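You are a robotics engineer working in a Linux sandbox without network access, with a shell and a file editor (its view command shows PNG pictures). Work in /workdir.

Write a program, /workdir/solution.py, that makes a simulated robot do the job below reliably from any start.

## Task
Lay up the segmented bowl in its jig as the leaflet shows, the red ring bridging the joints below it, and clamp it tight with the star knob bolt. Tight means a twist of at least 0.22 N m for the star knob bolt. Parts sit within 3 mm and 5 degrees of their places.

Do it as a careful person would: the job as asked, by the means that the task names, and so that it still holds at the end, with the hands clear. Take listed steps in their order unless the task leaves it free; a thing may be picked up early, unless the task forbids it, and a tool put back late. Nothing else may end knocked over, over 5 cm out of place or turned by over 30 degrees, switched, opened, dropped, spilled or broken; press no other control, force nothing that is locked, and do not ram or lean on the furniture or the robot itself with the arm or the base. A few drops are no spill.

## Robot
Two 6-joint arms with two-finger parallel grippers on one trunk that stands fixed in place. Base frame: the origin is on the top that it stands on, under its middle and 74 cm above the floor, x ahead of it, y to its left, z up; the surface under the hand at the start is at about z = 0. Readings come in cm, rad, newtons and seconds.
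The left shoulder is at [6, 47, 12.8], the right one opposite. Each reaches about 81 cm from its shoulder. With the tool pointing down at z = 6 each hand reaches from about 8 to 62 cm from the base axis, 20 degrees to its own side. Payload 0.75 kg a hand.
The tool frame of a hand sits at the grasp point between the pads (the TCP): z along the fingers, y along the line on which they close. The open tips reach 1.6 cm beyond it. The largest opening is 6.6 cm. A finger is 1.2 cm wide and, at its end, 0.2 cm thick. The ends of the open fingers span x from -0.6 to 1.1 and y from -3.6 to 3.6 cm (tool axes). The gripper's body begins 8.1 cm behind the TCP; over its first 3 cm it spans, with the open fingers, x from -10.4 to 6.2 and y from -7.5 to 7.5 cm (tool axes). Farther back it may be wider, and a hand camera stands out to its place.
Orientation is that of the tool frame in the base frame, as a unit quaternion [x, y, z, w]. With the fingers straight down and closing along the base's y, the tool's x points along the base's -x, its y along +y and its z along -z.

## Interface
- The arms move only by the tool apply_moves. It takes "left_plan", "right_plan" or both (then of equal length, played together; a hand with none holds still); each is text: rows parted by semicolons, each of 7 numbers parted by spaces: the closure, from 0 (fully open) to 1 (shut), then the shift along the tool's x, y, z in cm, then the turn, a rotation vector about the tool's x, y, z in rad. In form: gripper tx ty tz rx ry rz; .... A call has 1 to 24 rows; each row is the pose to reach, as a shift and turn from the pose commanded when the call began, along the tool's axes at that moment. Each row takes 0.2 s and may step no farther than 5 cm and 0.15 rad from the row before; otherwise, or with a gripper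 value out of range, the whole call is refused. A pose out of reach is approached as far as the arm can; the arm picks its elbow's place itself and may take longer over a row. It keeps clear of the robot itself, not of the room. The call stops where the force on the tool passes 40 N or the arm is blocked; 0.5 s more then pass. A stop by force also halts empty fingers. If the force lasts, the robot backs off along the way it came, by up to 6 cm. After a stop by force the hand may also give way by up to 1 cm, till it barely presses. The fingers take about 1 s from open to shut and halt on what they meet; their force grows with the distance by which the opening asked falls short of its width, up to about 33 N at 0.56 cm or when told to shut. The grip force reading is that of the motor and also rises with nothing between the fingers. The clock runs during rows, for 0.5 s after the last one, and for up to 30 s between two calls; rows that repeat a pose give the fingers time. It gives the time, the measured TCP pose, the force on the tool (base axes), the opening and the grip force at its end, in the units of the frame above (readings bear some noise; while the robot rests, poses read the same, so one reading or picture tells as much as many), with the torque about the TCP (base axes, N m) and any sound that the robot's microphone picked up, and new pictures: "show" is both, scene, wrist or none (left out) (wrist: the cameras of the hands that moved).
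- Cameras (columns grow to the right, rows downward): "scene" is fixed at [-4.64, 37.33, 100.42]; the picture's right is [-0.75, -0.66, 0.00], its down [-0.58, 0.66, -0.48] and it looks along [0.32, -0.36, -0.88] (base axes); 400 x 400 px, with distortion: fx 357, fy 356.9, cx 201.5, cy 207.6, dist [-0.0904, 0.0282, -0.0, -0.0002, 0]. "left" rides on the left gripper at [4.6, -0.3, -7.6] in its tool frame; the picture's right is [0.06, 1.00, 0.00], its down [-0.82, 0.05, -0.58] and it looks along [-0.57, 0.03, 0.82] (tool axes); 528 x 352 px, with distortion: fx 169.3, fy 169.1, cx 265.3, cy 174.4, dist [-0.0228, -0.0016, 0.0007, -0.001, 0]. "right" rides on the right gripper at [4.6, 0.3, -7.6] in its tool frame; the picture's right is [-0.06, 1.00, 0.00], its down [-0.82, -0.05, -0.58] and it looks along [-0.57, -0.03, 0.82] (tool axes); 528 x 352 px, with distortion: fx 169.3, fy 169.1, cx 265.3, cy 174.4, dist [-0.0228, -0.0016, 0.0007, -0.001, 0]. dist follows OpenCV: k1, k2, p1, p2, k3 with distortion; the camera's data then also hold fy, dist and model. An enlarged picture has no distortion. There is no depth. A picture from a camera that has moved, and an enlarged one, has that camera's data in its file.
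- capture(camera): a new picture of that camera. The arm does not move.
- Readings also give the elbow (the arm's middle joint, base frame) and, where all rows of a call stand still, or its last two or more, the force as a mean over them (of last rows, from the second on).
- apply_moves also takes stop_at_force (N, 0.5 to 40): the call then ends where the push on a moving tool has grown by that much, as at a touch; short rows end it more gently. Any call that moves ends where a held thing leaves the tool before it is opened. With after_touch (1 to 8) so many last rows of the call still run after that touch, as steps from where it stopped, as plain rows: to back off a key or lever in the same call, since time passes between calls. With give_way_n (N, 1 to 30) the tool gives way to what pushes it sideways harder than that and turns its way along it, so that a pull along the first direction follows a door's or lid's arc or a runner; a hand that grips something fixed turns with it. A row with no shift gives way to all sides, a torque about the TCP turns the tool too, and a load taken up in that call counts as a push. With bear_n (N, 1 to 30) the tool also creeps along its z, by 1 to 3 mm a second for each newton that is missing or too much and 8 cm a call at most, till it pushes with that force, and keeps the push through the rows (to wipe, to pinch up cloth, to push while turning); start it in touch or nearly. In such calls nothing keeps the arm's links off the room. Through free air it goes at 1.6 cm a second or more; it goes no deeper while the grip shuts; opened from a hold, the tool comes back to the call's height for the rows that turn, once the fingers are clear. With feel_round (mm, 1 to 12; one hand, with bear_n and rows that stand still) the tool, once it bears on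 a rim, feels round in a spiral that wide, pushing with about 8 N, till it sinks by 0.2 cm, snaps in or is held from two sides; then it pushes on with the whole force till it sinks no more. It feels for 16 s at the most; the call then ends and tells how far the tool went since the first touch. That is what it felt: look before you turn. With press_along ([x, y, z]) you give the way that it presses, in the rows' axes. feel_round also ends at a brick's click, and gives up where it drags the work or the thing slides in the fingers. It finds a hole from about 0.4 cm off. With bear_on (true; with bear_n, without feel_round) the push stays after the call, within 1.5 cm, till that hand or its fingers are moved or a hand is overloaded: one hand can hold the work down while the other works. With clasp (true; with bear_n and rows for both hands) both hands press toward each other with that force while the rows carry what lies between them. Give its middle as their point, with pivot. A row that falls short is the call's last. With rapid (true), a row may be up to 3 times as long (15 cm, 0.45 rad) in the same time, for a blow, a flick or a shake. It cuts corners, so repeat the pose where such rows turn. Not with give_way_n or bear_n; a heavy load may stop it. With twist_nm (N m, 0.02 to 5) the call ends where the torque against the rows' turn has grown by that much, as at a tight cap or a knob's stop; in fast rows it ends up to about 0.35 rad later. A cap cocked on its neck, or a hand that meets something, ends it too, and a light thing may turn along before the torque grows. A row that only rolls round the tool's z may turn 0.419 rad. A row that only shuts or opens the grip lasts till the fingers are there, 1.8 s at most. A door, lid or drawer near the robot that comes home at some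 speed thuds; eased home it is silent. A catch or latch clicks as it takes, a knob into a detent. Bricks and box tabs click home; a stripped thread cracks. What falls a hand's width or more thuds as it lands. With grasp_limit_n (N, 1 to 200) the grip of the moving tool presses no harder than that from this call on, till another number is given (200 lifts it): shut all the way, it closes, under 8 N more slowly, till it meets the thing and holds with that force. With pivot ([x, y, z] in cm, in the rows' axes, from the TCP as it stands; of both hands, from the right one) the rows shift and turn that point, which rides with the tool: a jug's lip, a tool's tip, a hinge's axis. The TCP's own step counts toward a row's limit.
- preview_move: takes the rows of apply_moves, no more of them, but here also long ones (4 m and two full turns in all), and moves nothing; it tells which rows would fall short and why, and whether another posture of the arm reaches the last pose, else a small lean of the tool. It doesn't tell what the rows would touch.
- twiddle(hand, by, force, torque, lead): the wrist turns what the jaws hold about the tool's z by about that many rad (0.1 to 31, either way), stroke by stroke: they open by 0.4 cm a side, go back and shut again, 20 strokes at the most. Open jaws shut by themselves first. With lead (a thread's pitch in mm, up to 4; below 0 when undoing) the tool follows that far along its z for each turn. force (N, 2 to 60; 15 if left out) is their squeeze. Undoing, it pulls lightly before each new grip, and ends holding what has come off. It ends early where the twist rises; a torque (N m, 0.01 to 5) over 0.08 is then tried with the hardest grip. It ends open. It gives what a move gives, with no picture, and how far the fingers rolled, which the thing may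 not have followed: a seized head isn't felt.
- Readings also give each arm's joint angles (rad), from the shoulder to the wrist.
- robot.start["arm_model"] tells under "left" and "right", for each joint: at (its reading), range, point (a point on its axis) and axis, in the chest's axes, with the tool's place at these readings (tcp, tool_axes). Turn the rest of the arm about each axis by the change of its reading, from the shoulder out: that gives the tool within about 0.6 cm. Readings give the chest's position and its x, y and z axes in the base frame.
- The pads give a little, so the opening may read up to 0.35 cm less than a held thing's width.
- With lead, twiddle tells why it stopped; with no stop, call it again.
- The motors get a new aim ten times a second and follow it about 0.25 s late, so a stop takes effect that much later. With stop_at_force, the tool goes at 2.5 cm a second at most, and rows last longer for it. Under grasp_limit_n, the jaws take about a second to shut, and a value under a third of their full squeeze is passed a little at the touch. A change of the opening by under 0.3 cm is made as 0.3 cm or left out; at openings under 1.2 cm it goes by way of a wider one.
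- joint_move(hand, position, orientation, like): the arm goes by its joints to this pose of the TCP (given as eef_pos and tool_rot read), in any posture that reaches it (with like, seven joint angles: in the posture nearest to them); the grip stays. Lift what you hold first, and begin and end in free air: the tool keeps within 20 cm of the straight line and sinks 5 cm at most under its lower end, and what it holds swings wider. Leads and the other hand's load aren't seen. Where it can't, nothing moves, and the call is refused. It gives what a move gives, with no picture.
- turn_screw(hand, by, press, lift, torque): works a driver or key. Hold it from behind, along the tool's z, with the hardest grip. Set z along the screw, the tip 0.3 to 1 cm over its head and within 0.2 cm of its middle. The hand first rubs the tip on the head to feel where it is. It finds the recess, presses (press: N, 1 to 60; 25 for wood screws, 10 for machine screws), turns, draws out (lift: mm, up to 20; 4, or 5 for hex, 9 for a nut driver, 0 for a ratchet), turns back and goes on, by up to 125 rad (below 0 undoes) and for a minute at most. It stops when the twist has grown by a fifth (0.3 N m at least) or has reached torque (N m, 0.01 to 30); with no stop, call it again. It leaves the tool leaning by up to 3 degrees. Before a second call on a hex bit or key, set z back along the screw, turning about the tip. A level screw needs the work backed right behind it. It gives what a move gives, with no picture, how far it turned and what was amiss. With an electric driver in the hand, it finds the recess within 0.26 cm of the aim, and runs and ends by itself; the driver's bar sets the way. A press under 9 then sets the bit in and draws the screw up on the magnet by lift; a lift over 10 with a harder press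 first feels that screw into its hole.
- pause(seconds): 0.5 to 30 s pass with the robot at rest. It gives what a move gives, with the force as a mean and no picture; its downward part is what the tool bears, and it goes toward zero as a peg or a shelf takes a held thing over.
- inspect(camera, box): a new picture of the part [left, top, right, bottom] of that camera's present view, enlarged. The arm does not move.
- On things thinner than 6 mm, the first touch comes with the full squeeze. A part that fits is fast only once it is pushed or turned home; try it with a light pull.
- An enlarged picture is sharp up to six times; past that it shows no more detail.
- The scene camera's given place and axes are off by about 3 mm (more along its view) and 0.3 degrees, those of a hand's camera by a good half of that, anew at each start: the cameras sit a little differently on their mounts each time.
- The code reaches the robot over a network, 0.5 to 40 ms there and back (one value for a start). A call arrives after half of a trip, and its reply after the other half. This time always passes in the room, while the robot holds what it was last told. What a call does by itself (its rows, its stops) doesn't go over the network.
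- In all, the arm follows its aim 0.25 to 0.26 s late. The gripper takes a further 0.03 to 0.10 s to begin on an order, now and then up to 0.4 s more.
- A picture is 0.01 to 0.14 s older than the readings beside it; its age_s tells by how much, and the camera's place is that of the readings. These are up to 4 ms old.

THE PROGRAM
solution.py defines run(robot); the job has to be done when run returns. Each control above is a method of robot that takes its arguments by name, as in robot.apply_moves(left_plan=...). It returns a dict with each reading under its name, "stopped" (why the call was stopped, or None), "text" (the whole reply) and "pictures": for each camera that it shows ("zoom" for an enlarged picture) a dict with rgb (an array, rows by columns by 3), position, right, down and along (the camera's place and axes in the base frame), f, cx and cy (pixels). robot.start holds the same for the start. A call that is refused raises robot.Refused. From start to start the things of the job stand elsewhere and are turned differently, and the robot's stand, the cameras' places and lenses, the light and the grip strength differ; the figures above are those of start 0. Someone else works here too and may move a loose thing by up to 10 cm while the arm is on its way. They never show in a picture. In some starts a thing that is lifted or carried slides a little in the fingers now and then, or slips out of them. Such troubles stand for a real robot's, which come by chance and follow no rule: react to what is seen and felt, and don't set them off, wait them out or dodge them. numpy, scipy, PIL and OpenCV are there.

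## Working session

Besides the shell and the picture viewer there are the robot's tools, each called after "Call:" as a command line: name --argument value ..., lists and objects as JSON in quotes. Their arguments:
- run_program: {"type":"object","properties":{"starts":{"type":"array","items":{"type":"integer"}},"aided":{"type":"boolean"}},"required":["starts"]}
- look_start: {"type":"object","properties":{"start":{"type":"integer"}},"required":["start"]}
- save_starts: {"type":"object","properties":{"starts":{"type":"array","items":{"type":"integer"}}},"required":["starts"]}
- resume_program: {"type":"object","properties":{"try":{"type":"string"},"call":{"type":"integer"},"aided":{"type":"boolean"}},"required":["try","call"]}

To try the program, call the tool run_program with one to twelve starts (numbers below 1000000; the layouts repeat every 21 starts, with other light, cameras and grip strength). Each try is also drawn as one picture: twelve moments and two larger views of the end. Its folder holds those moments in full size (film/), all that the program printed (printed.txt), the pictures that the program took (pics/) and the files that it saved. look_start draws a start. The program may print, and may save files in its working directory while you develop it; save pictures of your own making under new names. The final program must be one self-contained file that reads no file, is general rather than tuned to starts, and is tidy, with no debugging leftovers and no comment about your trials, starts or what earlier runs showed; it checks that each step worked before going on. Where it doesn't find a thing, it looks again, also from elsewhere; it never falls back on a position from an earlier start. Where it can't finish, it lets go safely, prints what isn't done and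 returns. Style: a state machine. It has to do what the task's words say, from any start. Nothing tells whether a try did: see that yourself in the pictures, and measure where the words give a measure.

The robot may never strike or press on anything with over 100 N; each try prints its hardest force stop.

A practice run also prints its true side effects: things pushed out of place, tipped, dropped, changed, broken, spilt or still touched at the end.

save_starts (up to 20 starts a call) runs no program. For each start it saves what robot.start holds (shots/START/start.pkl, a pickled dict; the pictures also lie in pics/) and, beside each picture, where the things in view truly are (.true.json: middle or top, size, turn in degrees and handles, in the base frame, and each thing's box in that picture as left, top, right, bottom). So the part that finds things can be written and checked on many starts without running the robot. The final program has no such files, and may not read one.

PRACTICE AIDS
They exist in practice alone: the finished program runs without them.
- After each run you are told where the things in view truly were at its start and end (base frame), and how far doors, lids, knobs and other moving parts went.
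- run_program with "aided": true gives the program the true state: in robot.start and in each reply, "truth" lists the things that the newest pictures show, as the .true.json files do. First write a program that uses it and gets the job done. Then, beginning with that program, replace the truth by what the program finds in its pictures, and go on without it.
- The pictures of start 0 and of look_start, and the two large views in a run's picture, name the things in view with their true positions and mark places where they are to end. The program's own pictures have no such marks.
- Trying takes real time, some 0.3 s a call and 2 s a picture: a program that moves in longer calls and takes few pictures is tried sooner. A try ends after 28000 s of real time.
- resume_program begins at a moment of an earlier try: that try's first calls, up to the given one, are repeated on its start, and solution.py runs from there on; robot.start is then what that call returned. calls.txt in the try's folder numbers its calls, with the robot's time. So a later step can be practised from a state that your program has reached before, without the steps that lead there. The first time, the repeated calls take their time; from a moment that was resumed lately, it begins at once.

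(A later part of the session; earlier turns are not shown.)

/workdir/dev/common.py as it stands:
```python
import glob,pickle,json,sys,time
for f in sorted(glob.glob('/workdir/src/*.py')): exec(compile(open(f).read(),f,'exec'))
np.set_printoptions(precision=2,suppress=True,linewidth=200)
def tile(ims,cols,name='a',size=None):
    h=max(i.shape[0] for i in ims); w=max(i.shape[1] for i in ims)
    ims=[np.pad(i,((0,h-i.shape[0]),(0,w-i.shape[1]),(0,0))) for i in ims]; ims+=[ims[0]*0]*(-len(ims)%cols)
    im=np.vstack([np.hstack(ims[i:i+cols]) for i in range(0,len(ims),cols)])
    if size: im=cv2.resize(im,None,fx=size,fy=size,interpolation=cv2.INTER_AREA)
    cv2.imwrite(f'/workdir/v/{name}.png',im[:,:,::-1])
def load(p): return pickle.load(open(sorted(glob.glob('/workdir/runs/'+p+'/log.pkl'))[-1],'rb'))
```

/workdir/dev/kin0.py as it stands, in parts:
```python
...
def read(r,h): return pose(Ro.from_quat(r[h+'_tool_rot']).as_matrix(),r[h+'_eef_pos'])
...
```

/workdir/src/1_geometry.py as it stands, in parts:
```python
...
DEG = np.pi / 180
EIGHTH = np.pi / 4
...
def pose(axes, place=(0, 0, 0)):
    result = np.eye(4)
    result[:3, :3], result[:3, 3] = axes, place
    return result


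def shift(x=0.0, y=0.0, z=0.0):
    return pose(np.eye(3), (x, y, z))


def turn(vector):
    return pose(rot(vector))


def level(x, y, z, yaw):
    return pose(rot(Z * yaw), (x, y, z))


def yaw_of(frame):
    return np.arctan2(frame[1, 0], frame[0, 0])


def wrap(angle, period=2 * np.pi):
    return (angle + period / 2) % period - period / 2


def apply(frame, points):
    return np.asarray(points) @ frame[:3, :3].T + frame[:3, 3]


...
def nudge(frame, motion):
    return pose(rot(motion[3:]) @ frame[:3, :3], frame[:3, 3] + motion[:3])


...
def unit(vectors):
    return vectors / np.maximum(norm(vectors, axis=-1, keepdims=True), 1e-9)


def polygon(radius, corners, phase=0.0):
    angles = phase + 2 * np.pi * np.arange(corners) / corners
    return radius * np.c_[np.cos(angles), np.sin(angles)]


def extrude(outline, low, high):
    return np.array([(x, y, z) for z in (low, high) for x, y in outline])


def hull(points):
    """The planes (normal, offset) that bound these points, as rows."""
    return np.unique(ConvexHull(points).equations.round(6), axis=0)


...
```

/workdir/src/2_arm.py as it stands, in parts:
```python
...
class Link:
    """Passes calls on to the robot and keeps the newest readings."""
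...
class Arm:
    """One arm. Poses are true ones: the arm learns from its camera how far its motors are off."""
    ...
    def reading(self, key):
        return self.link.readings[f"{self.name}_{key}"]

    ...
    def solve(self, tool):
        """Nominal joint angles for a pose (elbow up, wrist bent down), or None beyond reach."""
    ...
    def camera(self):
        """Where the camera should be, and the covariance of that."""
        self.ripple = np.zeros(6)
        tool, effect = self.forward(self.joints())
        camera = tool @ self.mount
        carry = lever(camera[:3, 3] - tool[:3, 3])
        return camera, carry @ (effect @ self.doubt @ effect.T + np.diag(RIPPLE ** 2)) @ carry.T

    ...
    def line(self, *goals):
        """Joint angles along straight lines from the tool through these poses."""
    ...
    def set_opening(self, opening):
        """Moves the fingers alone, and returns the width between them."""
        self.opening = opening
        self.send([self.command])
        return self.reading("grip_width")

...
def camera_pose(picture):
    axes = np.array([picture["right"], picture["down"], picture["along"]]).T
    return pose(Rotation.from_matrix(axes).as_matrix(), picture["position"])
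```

```bash
cd /workdir && cat > src/3_shapes.py <<'E'

# ------------------------------------------------------------------------------------------- shapes

# Heights in the jig, from the table up.
FLOOR, RIM, RING, FOOT, SPACER = 1.6, 2.2, 2.0, 2.8, 1.6
RIM_APOTHEM = 8.67
SHANK, HUB, KNOB = 9.15, 1.0, 1.6
TIP = SHANK + HUB + KNOB / 2


class Shape:
    """A thing's solid pieces, and points along the edges that a camera can see on it.

    Each edge point has a direction and the normals of the two faces that meet there. A point with a
    radius stands for the outline of a rod, and one marked as a line for a drawn line.
    """

    def __init__(self):
        self.samples, self.solids = np.zeros((0, 14)), []
        self.corners, self.skin = np.zeros((0, 3)), np.zeros((0, 3))

    def edge(self, start, end, face, other_face, radius=0.0, line=False):
        start, end = np.array(start, float), np.array(end, float)
        count = max(1, round(norm(end - start) / 0.4))
        places = start + np.outer(0.07 + 0.86 * (np.arange(count) + 0.5) / count, end - start)
        rest = np.tile(np.r_[unit(end - start), face, other_face, radius, line], (count, 1))
        self.samples = np.vstack([self.samples, np.c_[places, rest]])
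        return self

    def loop(self, outline, z, face=None, hollow=False):
        """The edge round a level outline, where its wall meets a face or stands on something."""
        for start, end in zip(outline, np.roll(outline, -1, axis=0)):
            wall = np.cross(np.r_[unit(end - start), 0], Z) * (-1 if hollow else 1)
            self.edge(np.r_[start, z], np.r_[end, z], wall, wall if face is None else face)
        return self

    def solid(self, points):
        self.solids.append(hull(points))
        self.corners = np.vstack([self.corners, points])
        return self

    def prism(self, outline, low, high):
        walls = np.cross(np.c_[unit(np.roll(outline, -1, axis=0) - outline), np.zeros(len(outline))], Z)
        for corner, wall, last_wall in zip(outline, walls, np.roll(walls, 1, axis=0)):
            self.edge(np.r_[corner, low], np.r_[corner, high], wall, last_wall)
        return self.loop(outline, high, Z).loop(outline, low, -Z).solid(extrude(outline, low, high))

    def cylinder(self, radius, low, high, bottom=-Z, top=Z):
        outline = polygon(radius * 1.003, 12 * int(np.clip(radius * 1.2, 1, 6)))
        for side in (-radius, radius):
            self.edge(Z * low, Z * high, Z, Z, radius=side)
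        return self.loop(outline, high, top).loop(outline, low, bottom).solid(extrude(polygon(radius, 16), low, high))

    def hole(self, radius, z):
        return self.loop(polygon(radius * 1.03, 12), z, Z, hollow=True)

    def coloured_at(self, outline, z):
        """Sets the points at which the thing's colour is read."""
        self.skin = np.c_[outline, np.full(len(outline), z)]
        return self


def segment_shape(width, length):
    inner = length / 2 - width * np.tan(EIGHTH / 2)
    outline = np.array([(width, -length), (width, length), (-width, 2 * inner), (-width, -2 * inner)]) / 2
    inside = [(x, y) for x in (-0.9, 0, 0.9) for y in np.linspace(-1.5, 1.5, 5)]
    return Shape().prism(outline, -RING / 2, RING / 2).coloured_at(inside, RING / 2)


def jig_shape():
    inner, outer = (polygon(apothem / np.cos(EIGHTH / 2), 8, EIGHTH / 2) for apothem in (RIM_APOTHEM, 10.03))
    shape = Shape().loop(outer, RIM, Z).loop(inner, RIM, Z, hollow=True).hole(0.93, FLOOR)
    for i in range(8):
        shape.solid(extrude([inner[i - 1], inner[i], outer[i - 1], outer[i]], 0, RIM))
        shape.edge(np.r_[inner[i] * 0.34, FLOOR], np.r_[inner[i] * 0.93, FLOOR], Z, Z, line=True)
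    return shape.solid(extrude(outer, 0, FLOOR)).coloured_at(polygon(9.4, 24), RIM)


def leaflet_shape():
    """The leaflet leans back on a stand; its origin is the middle of its lower edge."""
    return Shape().solid([(x, y, z) for x, z in ((0, 0), (12, 29), (20, 0)) for y in (-21, 21)])


BIG_WIDTH, RED_WIDTH = 3.4, 3.2
SHAPES = {
    "dark": segment_shape(BIG_WIDTH, 7.06),
    "pale": segment_shape(BIG_WIDTH, 7.06),
    "red": segment_shape(RED_WIDTH, 6.14),
    "foot": Shape().cylinder(6, 0, 1.4).cylinder(2.3, 1.4, FOOT).hole(0.5, FOOT).coloured_at(polygon(4.4, 16), 1.4),
    "spacer": Shape().cylinder(1.7, 0, SPACER).hole(0.49, SPACER).coloured_at(polygon(1.1, 12), SPACER),
    "bolt": Shape().cylinder(1.95, -KNOB / 2, KNOB / 2).cylinder(0.9, SHANK - TIP, -KNOB / 2, top=None)
                   .cylinder(0.39, -TIP, SHANK - TIP, top=None),
    "block": Shape().prism(polygon(2.2 * np.sqrt(2), 4, EIGHTH), 0, 4.5).coloured_at(polygon(1.5, 12), 4.5),
    "jig": jig_shape(),
    "leaflet": leaflet_shape(),
}
SEGMENTS = ("dark", "pale", "red")
WANTED = Counter(dark=4, pale=4, red=8, foot=1, spacer=1, bolt=1, block=1)

# How each kind lies on a level top, and the turn about the upright after which it looks the same.
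RESTS = {kind: np.eye(4) for kind in SHAPES}
RESTS.update({kind: shift(z=RING / 2) for kind in SEGMENTS}, bolt=shift(z=1.85) @ turn(-Y * 82.3 * DEG))
PERIODS = {kind: 2 * np.pi for kind in SHAPES}
PERIODS.update(foot=0, spacer=0, block=2 * EIGHTH, jig=EIGHTH)


def finger(opening, side):
    """The corners of one finger in the tool frame."""
    corners = np.array([(0.77, 0, 1.6), (-0.27, 0, 1.6), (0.77, 0.2, 1.6), (-0.27, 0.2, 1.6), (0.89, 0.72, 0.6),
                        (2.35, 0.8, -4.45), (2.25, 3.24, -4.1), (2.15, 3.1, -5.4), (-2.3, 3.1, -5.4),
                        (-3.3, 1.0, -5.2), (-2.1, 0, -5.9), (2.0, 0, -5.9)])
    return (corners + Y * opening / 2) * [1, side, 1]


def fingertip_shape(opening):
    shape = Shape()
    for side in (-1, 1):
        near, far, along_near, along_far = (np.array(
            [(0.772, 0, 1.6), (-0.266, -0.01, 1.6), (0.887, 0.723, 0.6), (-0.971, 0.179, -0.4)])
            + Y * opening / 2) * [1, side, 1]
        for start, end in ((near, far), (near, along_near), (far, along_far)):
            for third in range(3):
                shape.edge(start + (end - start) * third / 3, start + (end - start) * (third + 1) / 3, -Z, -Z)
    return shape


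class Thing:
    """A part or a fixture, and where it is. Its doubt is the spread of that pose, in base axes."""

    def __init__(self, kind, frame, doubt=(0.5, 0.5, 0, 0, 0, 0.1), shape=None):
        self.kind, self.pose, self.doubt = kind, frame, np.array(doubt, float)
        self.shape = shape or SHAPES[kind]

    @property
    def place(self):
        return self.pose[:3, 3]

    def corners(self):
        return apply(self.pose, self.shape.corners)

    def solids(self):
        back = inv(self.pose)
        return [planes @ back for planes in self.shape.solids]

E
cat > src/4_vision.py <<'E'

# ------------------------------------------------------------------------------------------- vision

Edges = namedtuple("Edges", "points pixels normals offsets contrast weights")


def sample(image, pixels):
    """The image's values at these pixels, which may come in any arrangement."""
    flat = np.float32(pixels).reshape(-1, 2)
    grid = np.resize(flat, (len(flat) // 1024 + 1, 1024, 2))
    values = cv2.remap(image, grid, None, cv2.INTER_LINEAR, borderMode=cv2.BORDER_REPLICATE)
    return values.reshape(-1, *image.shape[2:])[:len(flat)].reshape(*pixels.shape[:-1], *image.shape[2:])


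class View:
    """A picture and the pose of its camera. A hand's view also knows where the fingers are in it."""

    def __init__(self, picture, arm=None):
        self.rgb = np.float32(picture["rgb"])
        self.size = np.array(self.rgb.shape[1::-1])
        self.focal = np.array([picture["f"], picture.get("fy", picture["f"])])
        self.centre = np.array([picture["cx"], picture["cy"]])
        self.lens = np.array(picture.get("dist", np.zeros(5)), float)
        self.arm, self.blind = arm, np.zeros(self.rgb.shape[:2], np.uint8)
        self.pose, self.doubt = arm.camera() if arm else (camera_pose(picture), None)
        smooth = np.log(cv2.GaussianBlur(self.rgb, (0, 0), 0.8) + 8)
        self.warmth, self.light = smooth[..., 0] - smooth[..., 2], smooth.mean(axis=2)
        if arm:
            self.opening = arm.reading("grip_width")
            for side in (-1, 1):
                self.blind_out(finger(self.opening, side), side)

    def blind_out(self, corners, side):
        """Marks what a finger and its carriage hide."""
        tip, knee = self.project(apply(self.tool, corners[:2])), self.project(apply(self.tool, corners[[6, 9]]))
        aside, below = self.focal * [2 * side, 0], self.focal * [0, 2]
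        outline = [*tip, knee[0], knee[0] + aside, knee[0] + aside + below, knee[1] + below, knee[1]]
        area = cv2.fillPoly(np.zeros_like(self.blind), [np.int32(outline)], 1)
        margin = int(self.focal[0] / 30) * 2 + 1
        self.blind |= cv2.dilate(area, np.ones((margin, margin), np.uint8))

    @property
    def eye(self):
        return self.pose[:3, 3]

    @property
    def tool(self):
        return self.pose @ inv(self.arm.mount)

    def project(self, points):
        local = (points - self.eye) @ self.pose[:3, :3]
        x, y = (np.clip(local[..., i] / np.maximum(local[..., 2], 1e-3), -2.3, 2.3) for i in (0, 1))
        k1, k2, p1, p2, _ = self.lens
        square = np.minimum(x * x + y * y, 5)
        radial = 1 + k1 * square + k2 * square ** 2
        bent = [x * radial + 2 * p1 * x * y + p2 * (square + 2 * x * x),
                y * radial + 2 * p2 * x * y + p1 * (square + 2 * y * y)]
        return np.stack(bent, axis=-1) * self.focal + self.centre

    def ground(self, pixels, z):
        """Where the rays through these pixels meet the level z."""
        matrix = np.c_[np.r_[np.diag(self.focal), [[0, 0]]], np.r_[self.centre, 1]]
        plain = cv2.undistortPoints(np.float64(pixels).reshape(-1, 1, 2), matrix, self.lens)[:, 0]
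        rays = np.c_[plain, np.ones(len(plain))] @ self.pose[:3, :3].T
        points = self.eye + rays * (z - self.eye[2]) / np.minimum(rays[:, 2:], -1e-3)
        return points.reshape(*np.shape(pixels)[:-1], 3)

    def scale(self, point):
        """Pixels to the centimetre at this point."""
        return self.focal[0] / max((point - self.eye) @ self.pose[:3, 2], 1.0)

    def shows(self, points, solids=()):
        """Which of these points are in the picture, with neither a finger nor a solid before them."""
        pixels = self.project(points)
        shown = ((pixels > 3) & (pixels < self.size - 4)).all(axis=1)
        if self.arm and shown.any():
            column, row = np.int32(pixels[shown]).T
            between = np.abs(apply(inv(self.tool), points[shown])[:, 1]) < self.opening / 2 + 0.25
            shown[shown] = (between & (row < self.centre[1] + 0.92 * self.focal[1])) | (self.blind[row, column] == 0)
        for planes in solids:
            if not shown.any():
                break
            here, there = points[shown] @ planes[:, :3].T + planes[:, 3] + 0.02, planes @ np.r_[self.eye, 1] + 0.02
            with np.errstate(divide="ignore", invalid="ignore"):
                crossing = here / (here - there)
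            enters = np.where(here > there, crossing, 0.004).max(axis=1)
            leaves = np.where(here < there, crossing, 1.0).min(axis=1)
            shown[shown] = np.maximum(enters, 0.004) > leaves
        return shown

    def edge_points(self, thing):
        """The thing's edge points that face the camera, with their directions and line marks."""
        samples, axes = thing.shape.samples, thing.pose[:3, :3]
        points, along, radius = apply(thing.pose, samples[:, :3]), samples[:, 3:6] @ axes.T, samples[:, 12:13]
        sight = unit(self.eye - points)
        facing = np.maximum(*((samples[:, i:i + 3] @ axes.T * sight).sum(axis=1) for i in (6, 9))) > 0.1
        keep = facing | (radius[:, 0] != 0)
        points = points + radius * unit(np.cross(along, sight))
        return points[keep], along[keep], samples[keep, 13] > 0

    def edges(self, points, along, is_line, reach):
        """Seeks across each edge point, this many pixels either way, for the edge in the picture."""
        pixels = self.project(points)
        runs = (self.project(points + 0.01 * along) - pixels) * 40
        normals = unit(runs) @ [[0, 1], [-1, 0]]
        steps = np.arange(-reach - 2, reach + 2.01, 0.5)
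        across = pixels[:, None] + steps[:, None] * normals[:, None]
        profile = np.mean([sample(self.rgb, across + s * unit(runs)[:, None]) for s in (-1.2, 0, 1.2)], axis=0)
        step = norm(profile[:, 5:-1] + profile[:, 4:-2] - profile[:, 2:-4] - profile[:, 1:-5], axis=2) / 2
        grey = profile.sum(axis=2) / np.sqrt(3)
        valley = (grey[:, 6:] + grey[:, :-6]) / 2 - grey[:, 3:-3]
        strength = np.where(is_line[:, None], valley * (np.minimum(grey[:, 6:], grey[:, :-6]) > grey[:, 3:-3]), step)
        steps, middle = steps[4:-4], strength[:, 1:-1]
        peaks = (middle >= strength[:, :-2]) & (middle > strength[:, 2:]) & (middle > 4)
        merit = peaks * np.clip(middle, 0, 40) ** 0.7 * np.exp(-0.5 * (steps / (0.6 * reach)) ** 2)
        best = merit.argmax(axis=1)
        before, peak, after = (strength[np.arange(len(best)), best + i] for i in range(3))
        offsets = steps[best] + 0.25 * (before - after) / np.minimum(before - 2 * peak + after, -1e-6)
        contrast = np.where(merit.max(axis=1) > 0, peak, 0)
        return Edges(points, pixels, normals, offsets, contrast, np.minimum(norm(runs, axis=1) / 3, 1))

    def slopes(self, edges, origin):
        """How far each edge moves in the picture for a small motion of its thing about the origin."""
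        by_shift = np.stack([((self.project(edges.points + 1e-3 * axis) - edges.pixels) * edges.normals).sum(axis=1)
                             for axis in np.eye(3)], axis=1) * 1e3
        return np.c_[by_shift, np.cross(edges.points - origin, by_shift)]

    def visible_edges(self, things, others=()):
        """The edge points in plain view of each of these things."""
        found = []
        for thing in things:
            points, along, is_line = self.edge_points(thing)
            shown = self.shows(points, [s for o in (*things, *others) if self.may_hide(o, thing) for s in o.solids()])
            found.append((points[shown], along[shown], is_line[shown]))
        return found

    def may_hide(self, other, thing):
        if not other.shape.solids or not thing.shape.solids:
            return False
        a, b = self.project(other.corners()), self.project(thing.corners())
        return (a.min(axis=0) < b.max(axis=0)).all() and (b.min(axis=0) < a.max(axis=0)).all()

    def fit(self, things, others=(), reaches=(6, 4, 3, 2, 2), camera=False):
        """Moves the things, within their doubt, and if asked the camera, till their edges meet the
        picture's. Returns the share of each thing's edges that was found, None for one out of view."""
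        starts = [self.pose] + [thing.pose for thing in things]
        prior = np.diag(np.concatenate([np.zeros(6)] + [thing.doubt for thing in things]) ** 2 + 1e-10)
        if camera:
            prior[:6, :6] = self.doubt
        prior, moved, support = inv(prior), np.zeros(len(prior)), [None] * len(things)
        for reach in reaches:
            seen = {i: self.edges(*found, reach) for i, found in enumerate(self.visible_edges(things, others))
                    if len(found[0]) >= 8}
            if not seen:
                break
            slopes = []
            for i, edges in seen.items():
                slopes.append(np.zeros((len(edges.points), len(prior))))
                slopes[-1][:, :6] = -self.slopes(edges, self.eye)
                slopes[-1][:, 6 * i + 6:6 * i + 12] = self.slopes(edges, things[i].place)
            slopes, edges = np.vstack(slopes), Edges(*map(np.concatenate, zip(*seen.values())))
            step = np.zeros(len(prior))
            for tolerance in np.maximum(0.45, 0.5 * reach * 0.75 ** np.arange(5)):
                misfit = (edges.offsets - slopes @ step) / tolerance
                weights = edges.weights * np.minimum(edges.contrast / 20, 1) / (1 + misfit ** 2) ** 2 / (2 * tolerance) ** 2
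                information = slopes.T @ (slopes * weights[:, None]) + prior
                step = np.linalg.solve(information, slopes.T @ (weights * edges.offsets) - prior @ moved)
            moved = moved + step
            self.pose = nudge(starts[0], moved[:6])
            for i, thing in enumerate(things):
                thing.pose = nudge(starts[i + 1], moved[6 * i + 6:6 * i + 12])
            met = (np.abs(edges.offsets - slopes @ step) < 1) * np.minimum(edges.contrast / 8, 1)
            shares = np.split(met, np.cumsum([len(e.points) for e in seen.values()])[:-1])
            support = [None] * len(things)
            for i, share in zip(seen, shares):
                support[i] = np.average(share, weights=seen[i].weights + 1e-6)
        if camera and any(support):
            self.doubt = inv(information)[:6, :6]
        return support

    def aim(self, things):
        """Turns the camera to where the things' edges best meet the picture's, by trying all turns."""
        points, along, is_line = map(np.concatenate, zip(*self.visible_edges(things)))
        if len(points) < 20:
            return
        edges = self.edges(points[~is_line], along[~is_line], is_line[~is_line], 1)
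        slopes = -self.slopes(edges, self.eye)[:, 3:] @ self.pose[:3, :3]
        steps = np.arange(-60, 61)
        across = edges.pixels[:, None] + steps[:, None] * edges.normals[:, None]
        profile = sample(cv2.GaussianBlur(self.rgb, (0, 0), 2), across)
        strength = np.minimum(norm(np.gradient(profile, axis=1), axis=2), 10) * edges.weights[:, None]
        limit = min(3 * np.sqrt(np.trace(self.doubt[3:, 3:])), 9 * DEG)
        angles = np.linspace(-limit, limit, 2 * int(limit / DEG) + 3)
        turns = np.array(list(itertools.product(angles, repeat=3)))
        columns = np.clip(np.int32(np.rint(turns @ slopes.T)) + 60, 0, 120)
        best = turns[strength[np.arange(len(slopes)), columns].sum(axis=1).argmax()]
        return self.pose[:3, :3] @ best

E
cat >> dev/common.py <<'E'
def draw(view,things,k=2,others=(),gain=1.0):
    im=np.uint8(np.clip(view.rgb*gain,0,255)); im[...,2]=np.where(view.blind>0,im[...,2]//2+70,im[...,2]); im=cv2.resize(im,None,fx=k,fy=k,interpolation=cv2.INTER_CUBIC)
    for t,(p,_,_) in zip(things,view.visible_edges(things,others)):
        for u in view.project(p): cv2.circle(im,tuple(int(v) for v in ((u+.5)*k-.5)*16),12,(0,255,0),-1,cv2.LINE_AA,4)
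        if len(p): cv2.putText(im,t.kind[:2],tuple(int(v) for v in view.project(p).mean(0)*k),0,.4,(0,255,255),1)
    return im
class Fake:
    Refused=KeyError
    def __init__(s,L): s.start=L[0][2]
def truth(s):
    out=[]
    for c in('scene','left','right'):
        for t in json.load(open(f'/workdir/shots/{s%21}/pics/000_{c}.true.json'))['things']:
            k='foot' if 'foot' in t['name'] else t['name'].split()[0]
            if k in SHAPES and not any(norm(o.place[:2]-t['centre'][:2])<1 for o in out): out.append(Thing(k,level(*t['centre'][:2],0,t['yaw']*DEG)@RESTS[k]))
    return out
E
cd dev; cat > t17.py <<'E'
from common import *
L=load('007*'); link=Link(Fake(L)); a=Arm(link,'right'); ims=[]
for n,k,r in L[26:]:
    if 'left_eef_pos' in r: link.readings=r
    for c,p in r.get('pictures',{}).items():
        if c!='left' and len(ims)<6 and (len(ims)<2 or a.reading('grip_width')<4):
            v=View(p,a); ims.append(draw(v,[Thing('tips',v.tool,shape=fingertip_shape(v.opening))],1,gain=2))
tile(ims,3)
E
python t17.py
```

```text
(no output)
```

View /workdir/v/a.png

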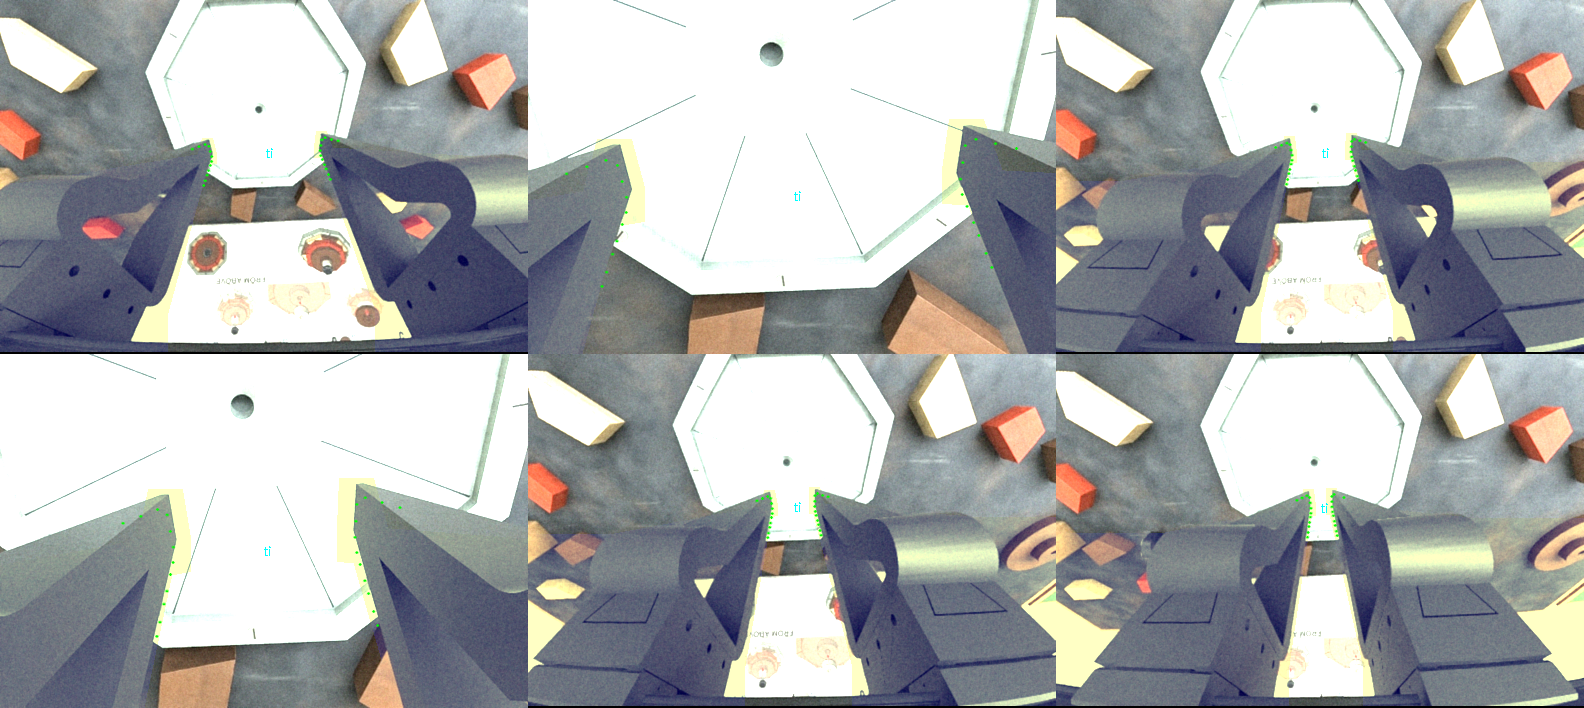

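```bash
cd /workdir && python - <<'E'
s=open('src/4_vision.py').read()
s=s[:s.index('    def aim(self, things):')]+'''    def aim(self, things):
        """The motion of the camera, among all that its doubt allows, that best lays edges on edges."""
        points, along, is_line = map(np.concatenate, zip(*self.visible_edges(things)))
        if np.sum(~is_line) < 20:
            return np.zeros(6)
        edges = self.edges(points[~is_line], along[~is_line], is_line[~is_line], 1)
        slopes, root = -self.slopes(edges, self.eye), np.linalg.cholesky(self.doubt)
        _, spreads, ways = np.linalg.svd(slopes @ root / np.sqrt(len(slopes)), full_matrices=False)
        grids = [np.linspace(-3, 3, 1 + 2 * min(int(1.8 * s), 12)) if s > 0.56 else [0] for s in spreads[:4]]
        trials = np.array(list(itertools.product(*grids)))
        trials = trials[norm(trials, axis=1) < 3.6] @ ways[:4] @ root.T
        across = edges.pixels[:, None] + np.arange(-90, 91)[:, None] * edges.normals[:, None]
        profile = sample(cv2.GaussianBlur(self.rgb, (0, 0), 2), across)
        strength = np.minimum(norm(np.gradient(profile, axis=1), axis=2), 12) * edges.weights[:, None]
        merit = sum(row[np.clip(np.int32(trials @ slope + 90.5), 0, 180)] for row, slope in zip(strength, slopes))
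        return trials[merit.argmax()]

    def colour(self, thing, solids=()):
        """The median colour of the thing's top, or None where too little of that shows."""
        points = apply(thing.pose, thing.shape.skin)
        shown = self.shows(points, solids)
        return np.median(sample(self.rgb, self.project(points[shown])), axis=0) if shown.mean() > 0.45 else None

    def outline(self, thing):
        """Pixels a little inside and a little outside the thing's silhouette."""
        ring = cv2.convexHull(np.float32(self.project(thing.corners())))[:, 0]
        sides = np.roll(ring, -1, axis=0) - ring
        ends = np.cumsum(norm(sides, axis=1))
        stations = (np.arange(40) + 0.5) / 40 * ends[-1]
        side = np.searchsorted(ends, stations)
        pixels = ring[side] + sides[side] - unit(sides[side]) * (ends[side] - stations)[:, None]
        outward = unit(sides[side]) @ [[0, -1], [1, 0]] * max(2.2, 0.2 * self.scale(thing.place))
        return np.array([pixels - outward, pixels + outward])

    def standout(self, thing, offsets=np.zeros((1, 3))):
        """How much of the thing's silhouette shows (up to 1), when shifted by each of these offsets."""
        channel, full = (self.light, 0.5) if thing.kind in ("jig", "spacer") else (self.warmth, 0.25)
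        moves = self.project(thing.place + offsets) - self.project(thing.place)
        pixels = self.outline(thing)[:, None] + moves[:, None]
        inner, outer = sample(channel, pixels)
        shown = ((pixels[1] > 0) & (pixels[1] < self.size - 1)).all(axis=-1) & (sample(self.blind, pixels[1]) == 0)
        return (np.tanh(1.5 * (inner - outer) / full) * shown).mean(axis=1)

    def match(self, kind, seed, span, rest=None):
        """The best place and turn for a thing of this kind that lies on the table near the seed."""
        rest = RESTS[kind] if rest is None else rest
        step = max(0.25, span / 10)
        offsets = np.array([(x, y, 0) for x in np.arange(-span, span + 0.01, step)
                            for y in np.arange(-span, span + 0.01, step)])
        best = (-1, None)
        for yaw in np.arange(0, max(PERIODS[kind], 0.01), 9 * DEG):
            thing = Thing(kind, level(*seed[:2], 0, yaw) @ rest)
            merits = self.standout(thing, offsets)
            if merits.max() > best[0]:
                thing.pose = shift(*offsets[merits.argmax()]) @ thing.pose
                best = (merits.max(), thing)
        return best

    def paint(self, mask, thing, margin=0.3):
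        """Clears the thing's silhouette from a mask."""
        if ((thing.corners() - self.eye) @ self.pose[:3, 2]).max() > 1:
            ring = np.int32(cv2.convexHull(np.float32(self.project(thing.corners()))))
            cv2.fillPoly(mask, [ring], 0)
            cv2.polylines(mask, [ring], True, 0, min(int(2 * margin * self.scale(thing.place)) + 3, 25))

    def seeds(self, mask, z, least):
        """The middles of a mask's patches that are at least so many cm across, the thickest first.
        What the caller clears from the mask meanwhile is left out."""
        for _ in range(40):
            depth = cv2.distanceTransform(np.pad(mask, 1), cv2.DIST_L2, 3)[1:-1, 1:-1]
            _, thickest, _, pixel = cv2.minMaxLoc(depth)
            if thickest < 2:
                return
            point = self.ground(np.array(pixel), z)
            cv2.circle(mask, pixel, int(thickest * 1.3) + 1, 0, -1)
            if 2 * thickest > least * self.scale(point):
                yield point

'''
s=s.replace('''        if camera:
            prior[:6, :6] = self.doubt
        prior, moved, support = inv(prior), np.zeros(len(prior)), [None] * len(things)
''','''        moved, support = np.zeros(len(prior)), [None] * len(things)
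        if camera:
            prior[:6, :6] = self.doubt
            moved[:6] = self.aim(things)
            self.pose = nudge(self.pose, moved[:6])
        prior = inv(prior)
''')
open('src/4_vision.py','w').write(s)
s=open('src/3_shapes.py').read()
s=s.replace('''    return Shape().solid([(x, y, z) for x, z in ((0, 0), (12, 29), (20, 0)) for y in (-21, 21)])''','''    shape = Shape().edge((0, -21, 0), (0, 21, 0), Z, Z).edge((0, -21, 0), (12, -21, 29), -X, -X)
    shape.edge((0, 21, 0), (12, 21, 29), -X, -X)
    return shape.solid([(x, y, z) for x, z in ((0, 0), (12, 29), (20, 0)) for y in (-21, 21)])''')
open('src/3_shapes.py','w').write(s)
E
cd dev; cat > t18.py <<'E'
from common import *
ims=[]
for s in range(20):
    S=pickle.load(open(f'../shots/{s}/start.pkl','rb')); v=View(S['pictures']['scene']); t=time.time()
    G=v.ground(np.dstack(np.meshgrid(np.arange(400),np.arange(400))),2); near=(abs(G[...,0]-30)<20)&(abs(G[...,1])<35)
    mask=np.uint8(near&(v.light>np.median(v.light[near])+0.6))
    c=[v.match('jig',p,7) for p in v.seeds(mask,2,4)]; sc,j=max(c,key=lambda c:c[0]); sc,j=v.match('jig',j.place,1.5); sup=v.fit([j],reaches=(3,2,2))
    print(s,len(c),round(sc,2),j.place,round(wrap(yaw_of(j.pose),EIGHTH)/DEG,1),np.array(sup),round(time.time()-t,1))
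E
python t18.py
```

```text
0 4 0.99 [31.69 -7.05  0.  ] -0.2 [0.89] 0.1
1 2 0.69 [31.72 -7.72 -0.  ] 4.2 [0.51] 0.0
2 3 0.99 [31.01 -6.45  0.  ] 0.1 [0.96] 0.0
3 2 0.96 [31.3  -7.29 -0.  ] -0.6 [0.51] 0.0
4 2 0.91 [26.62 -2.79  0.  ] 0.1 [0.92] 0.0
5 2 0.98 [32.29 -8.43  0.  ] 0.2 [0.87] 0.0
6 2 0.98 [32.47 -8.92  0.  ] 0.7 [0.33] 0.0
7 4 0.99 [26.86  3.19  0.  ] -0.1 [0.88] 0.1
8 4 0.74 [31.64 -6.93 -0.  ] 0.4 [0.77] 0.0
9 3 0.73 [32.29  3.56  0.  ] -0.3 [0.74] 0.0
10 2 0.76 [32.4   2.61  0.  ] 0.3 [0.73] 0.0
11 1 0.52 [32.2   3.46 -0.  ] -3.2 [0.5] 0.0
12 2 0.92 [33.78 -3.81  0.  ] -1.3 [0.37] 0.0
13 3 0.99 [31.2   3.41 -0.  ] -0.0 [0.83] 0.0
14 2 0.79 [31.63 -6.64  0.  ] 0.2 [0.73] 0.0
15 2 0.95 [31.76 -7.41  0.  ] 0.1 [0.95] 0.0
16 2 0.97 [31.17 -6.61 -0.  ] 0.3 [0.96] 0.0
17 4 0.99 [32.    3.36  0.  ] 0.2 [0.9] 0.1
18 3 0.99 [31.91  2.3   0.  ] -0.3 [0.79] 0.0
19 3 0.96 [32.04 -7.28  0.  ] -0.3 [0.92] 0.0
```

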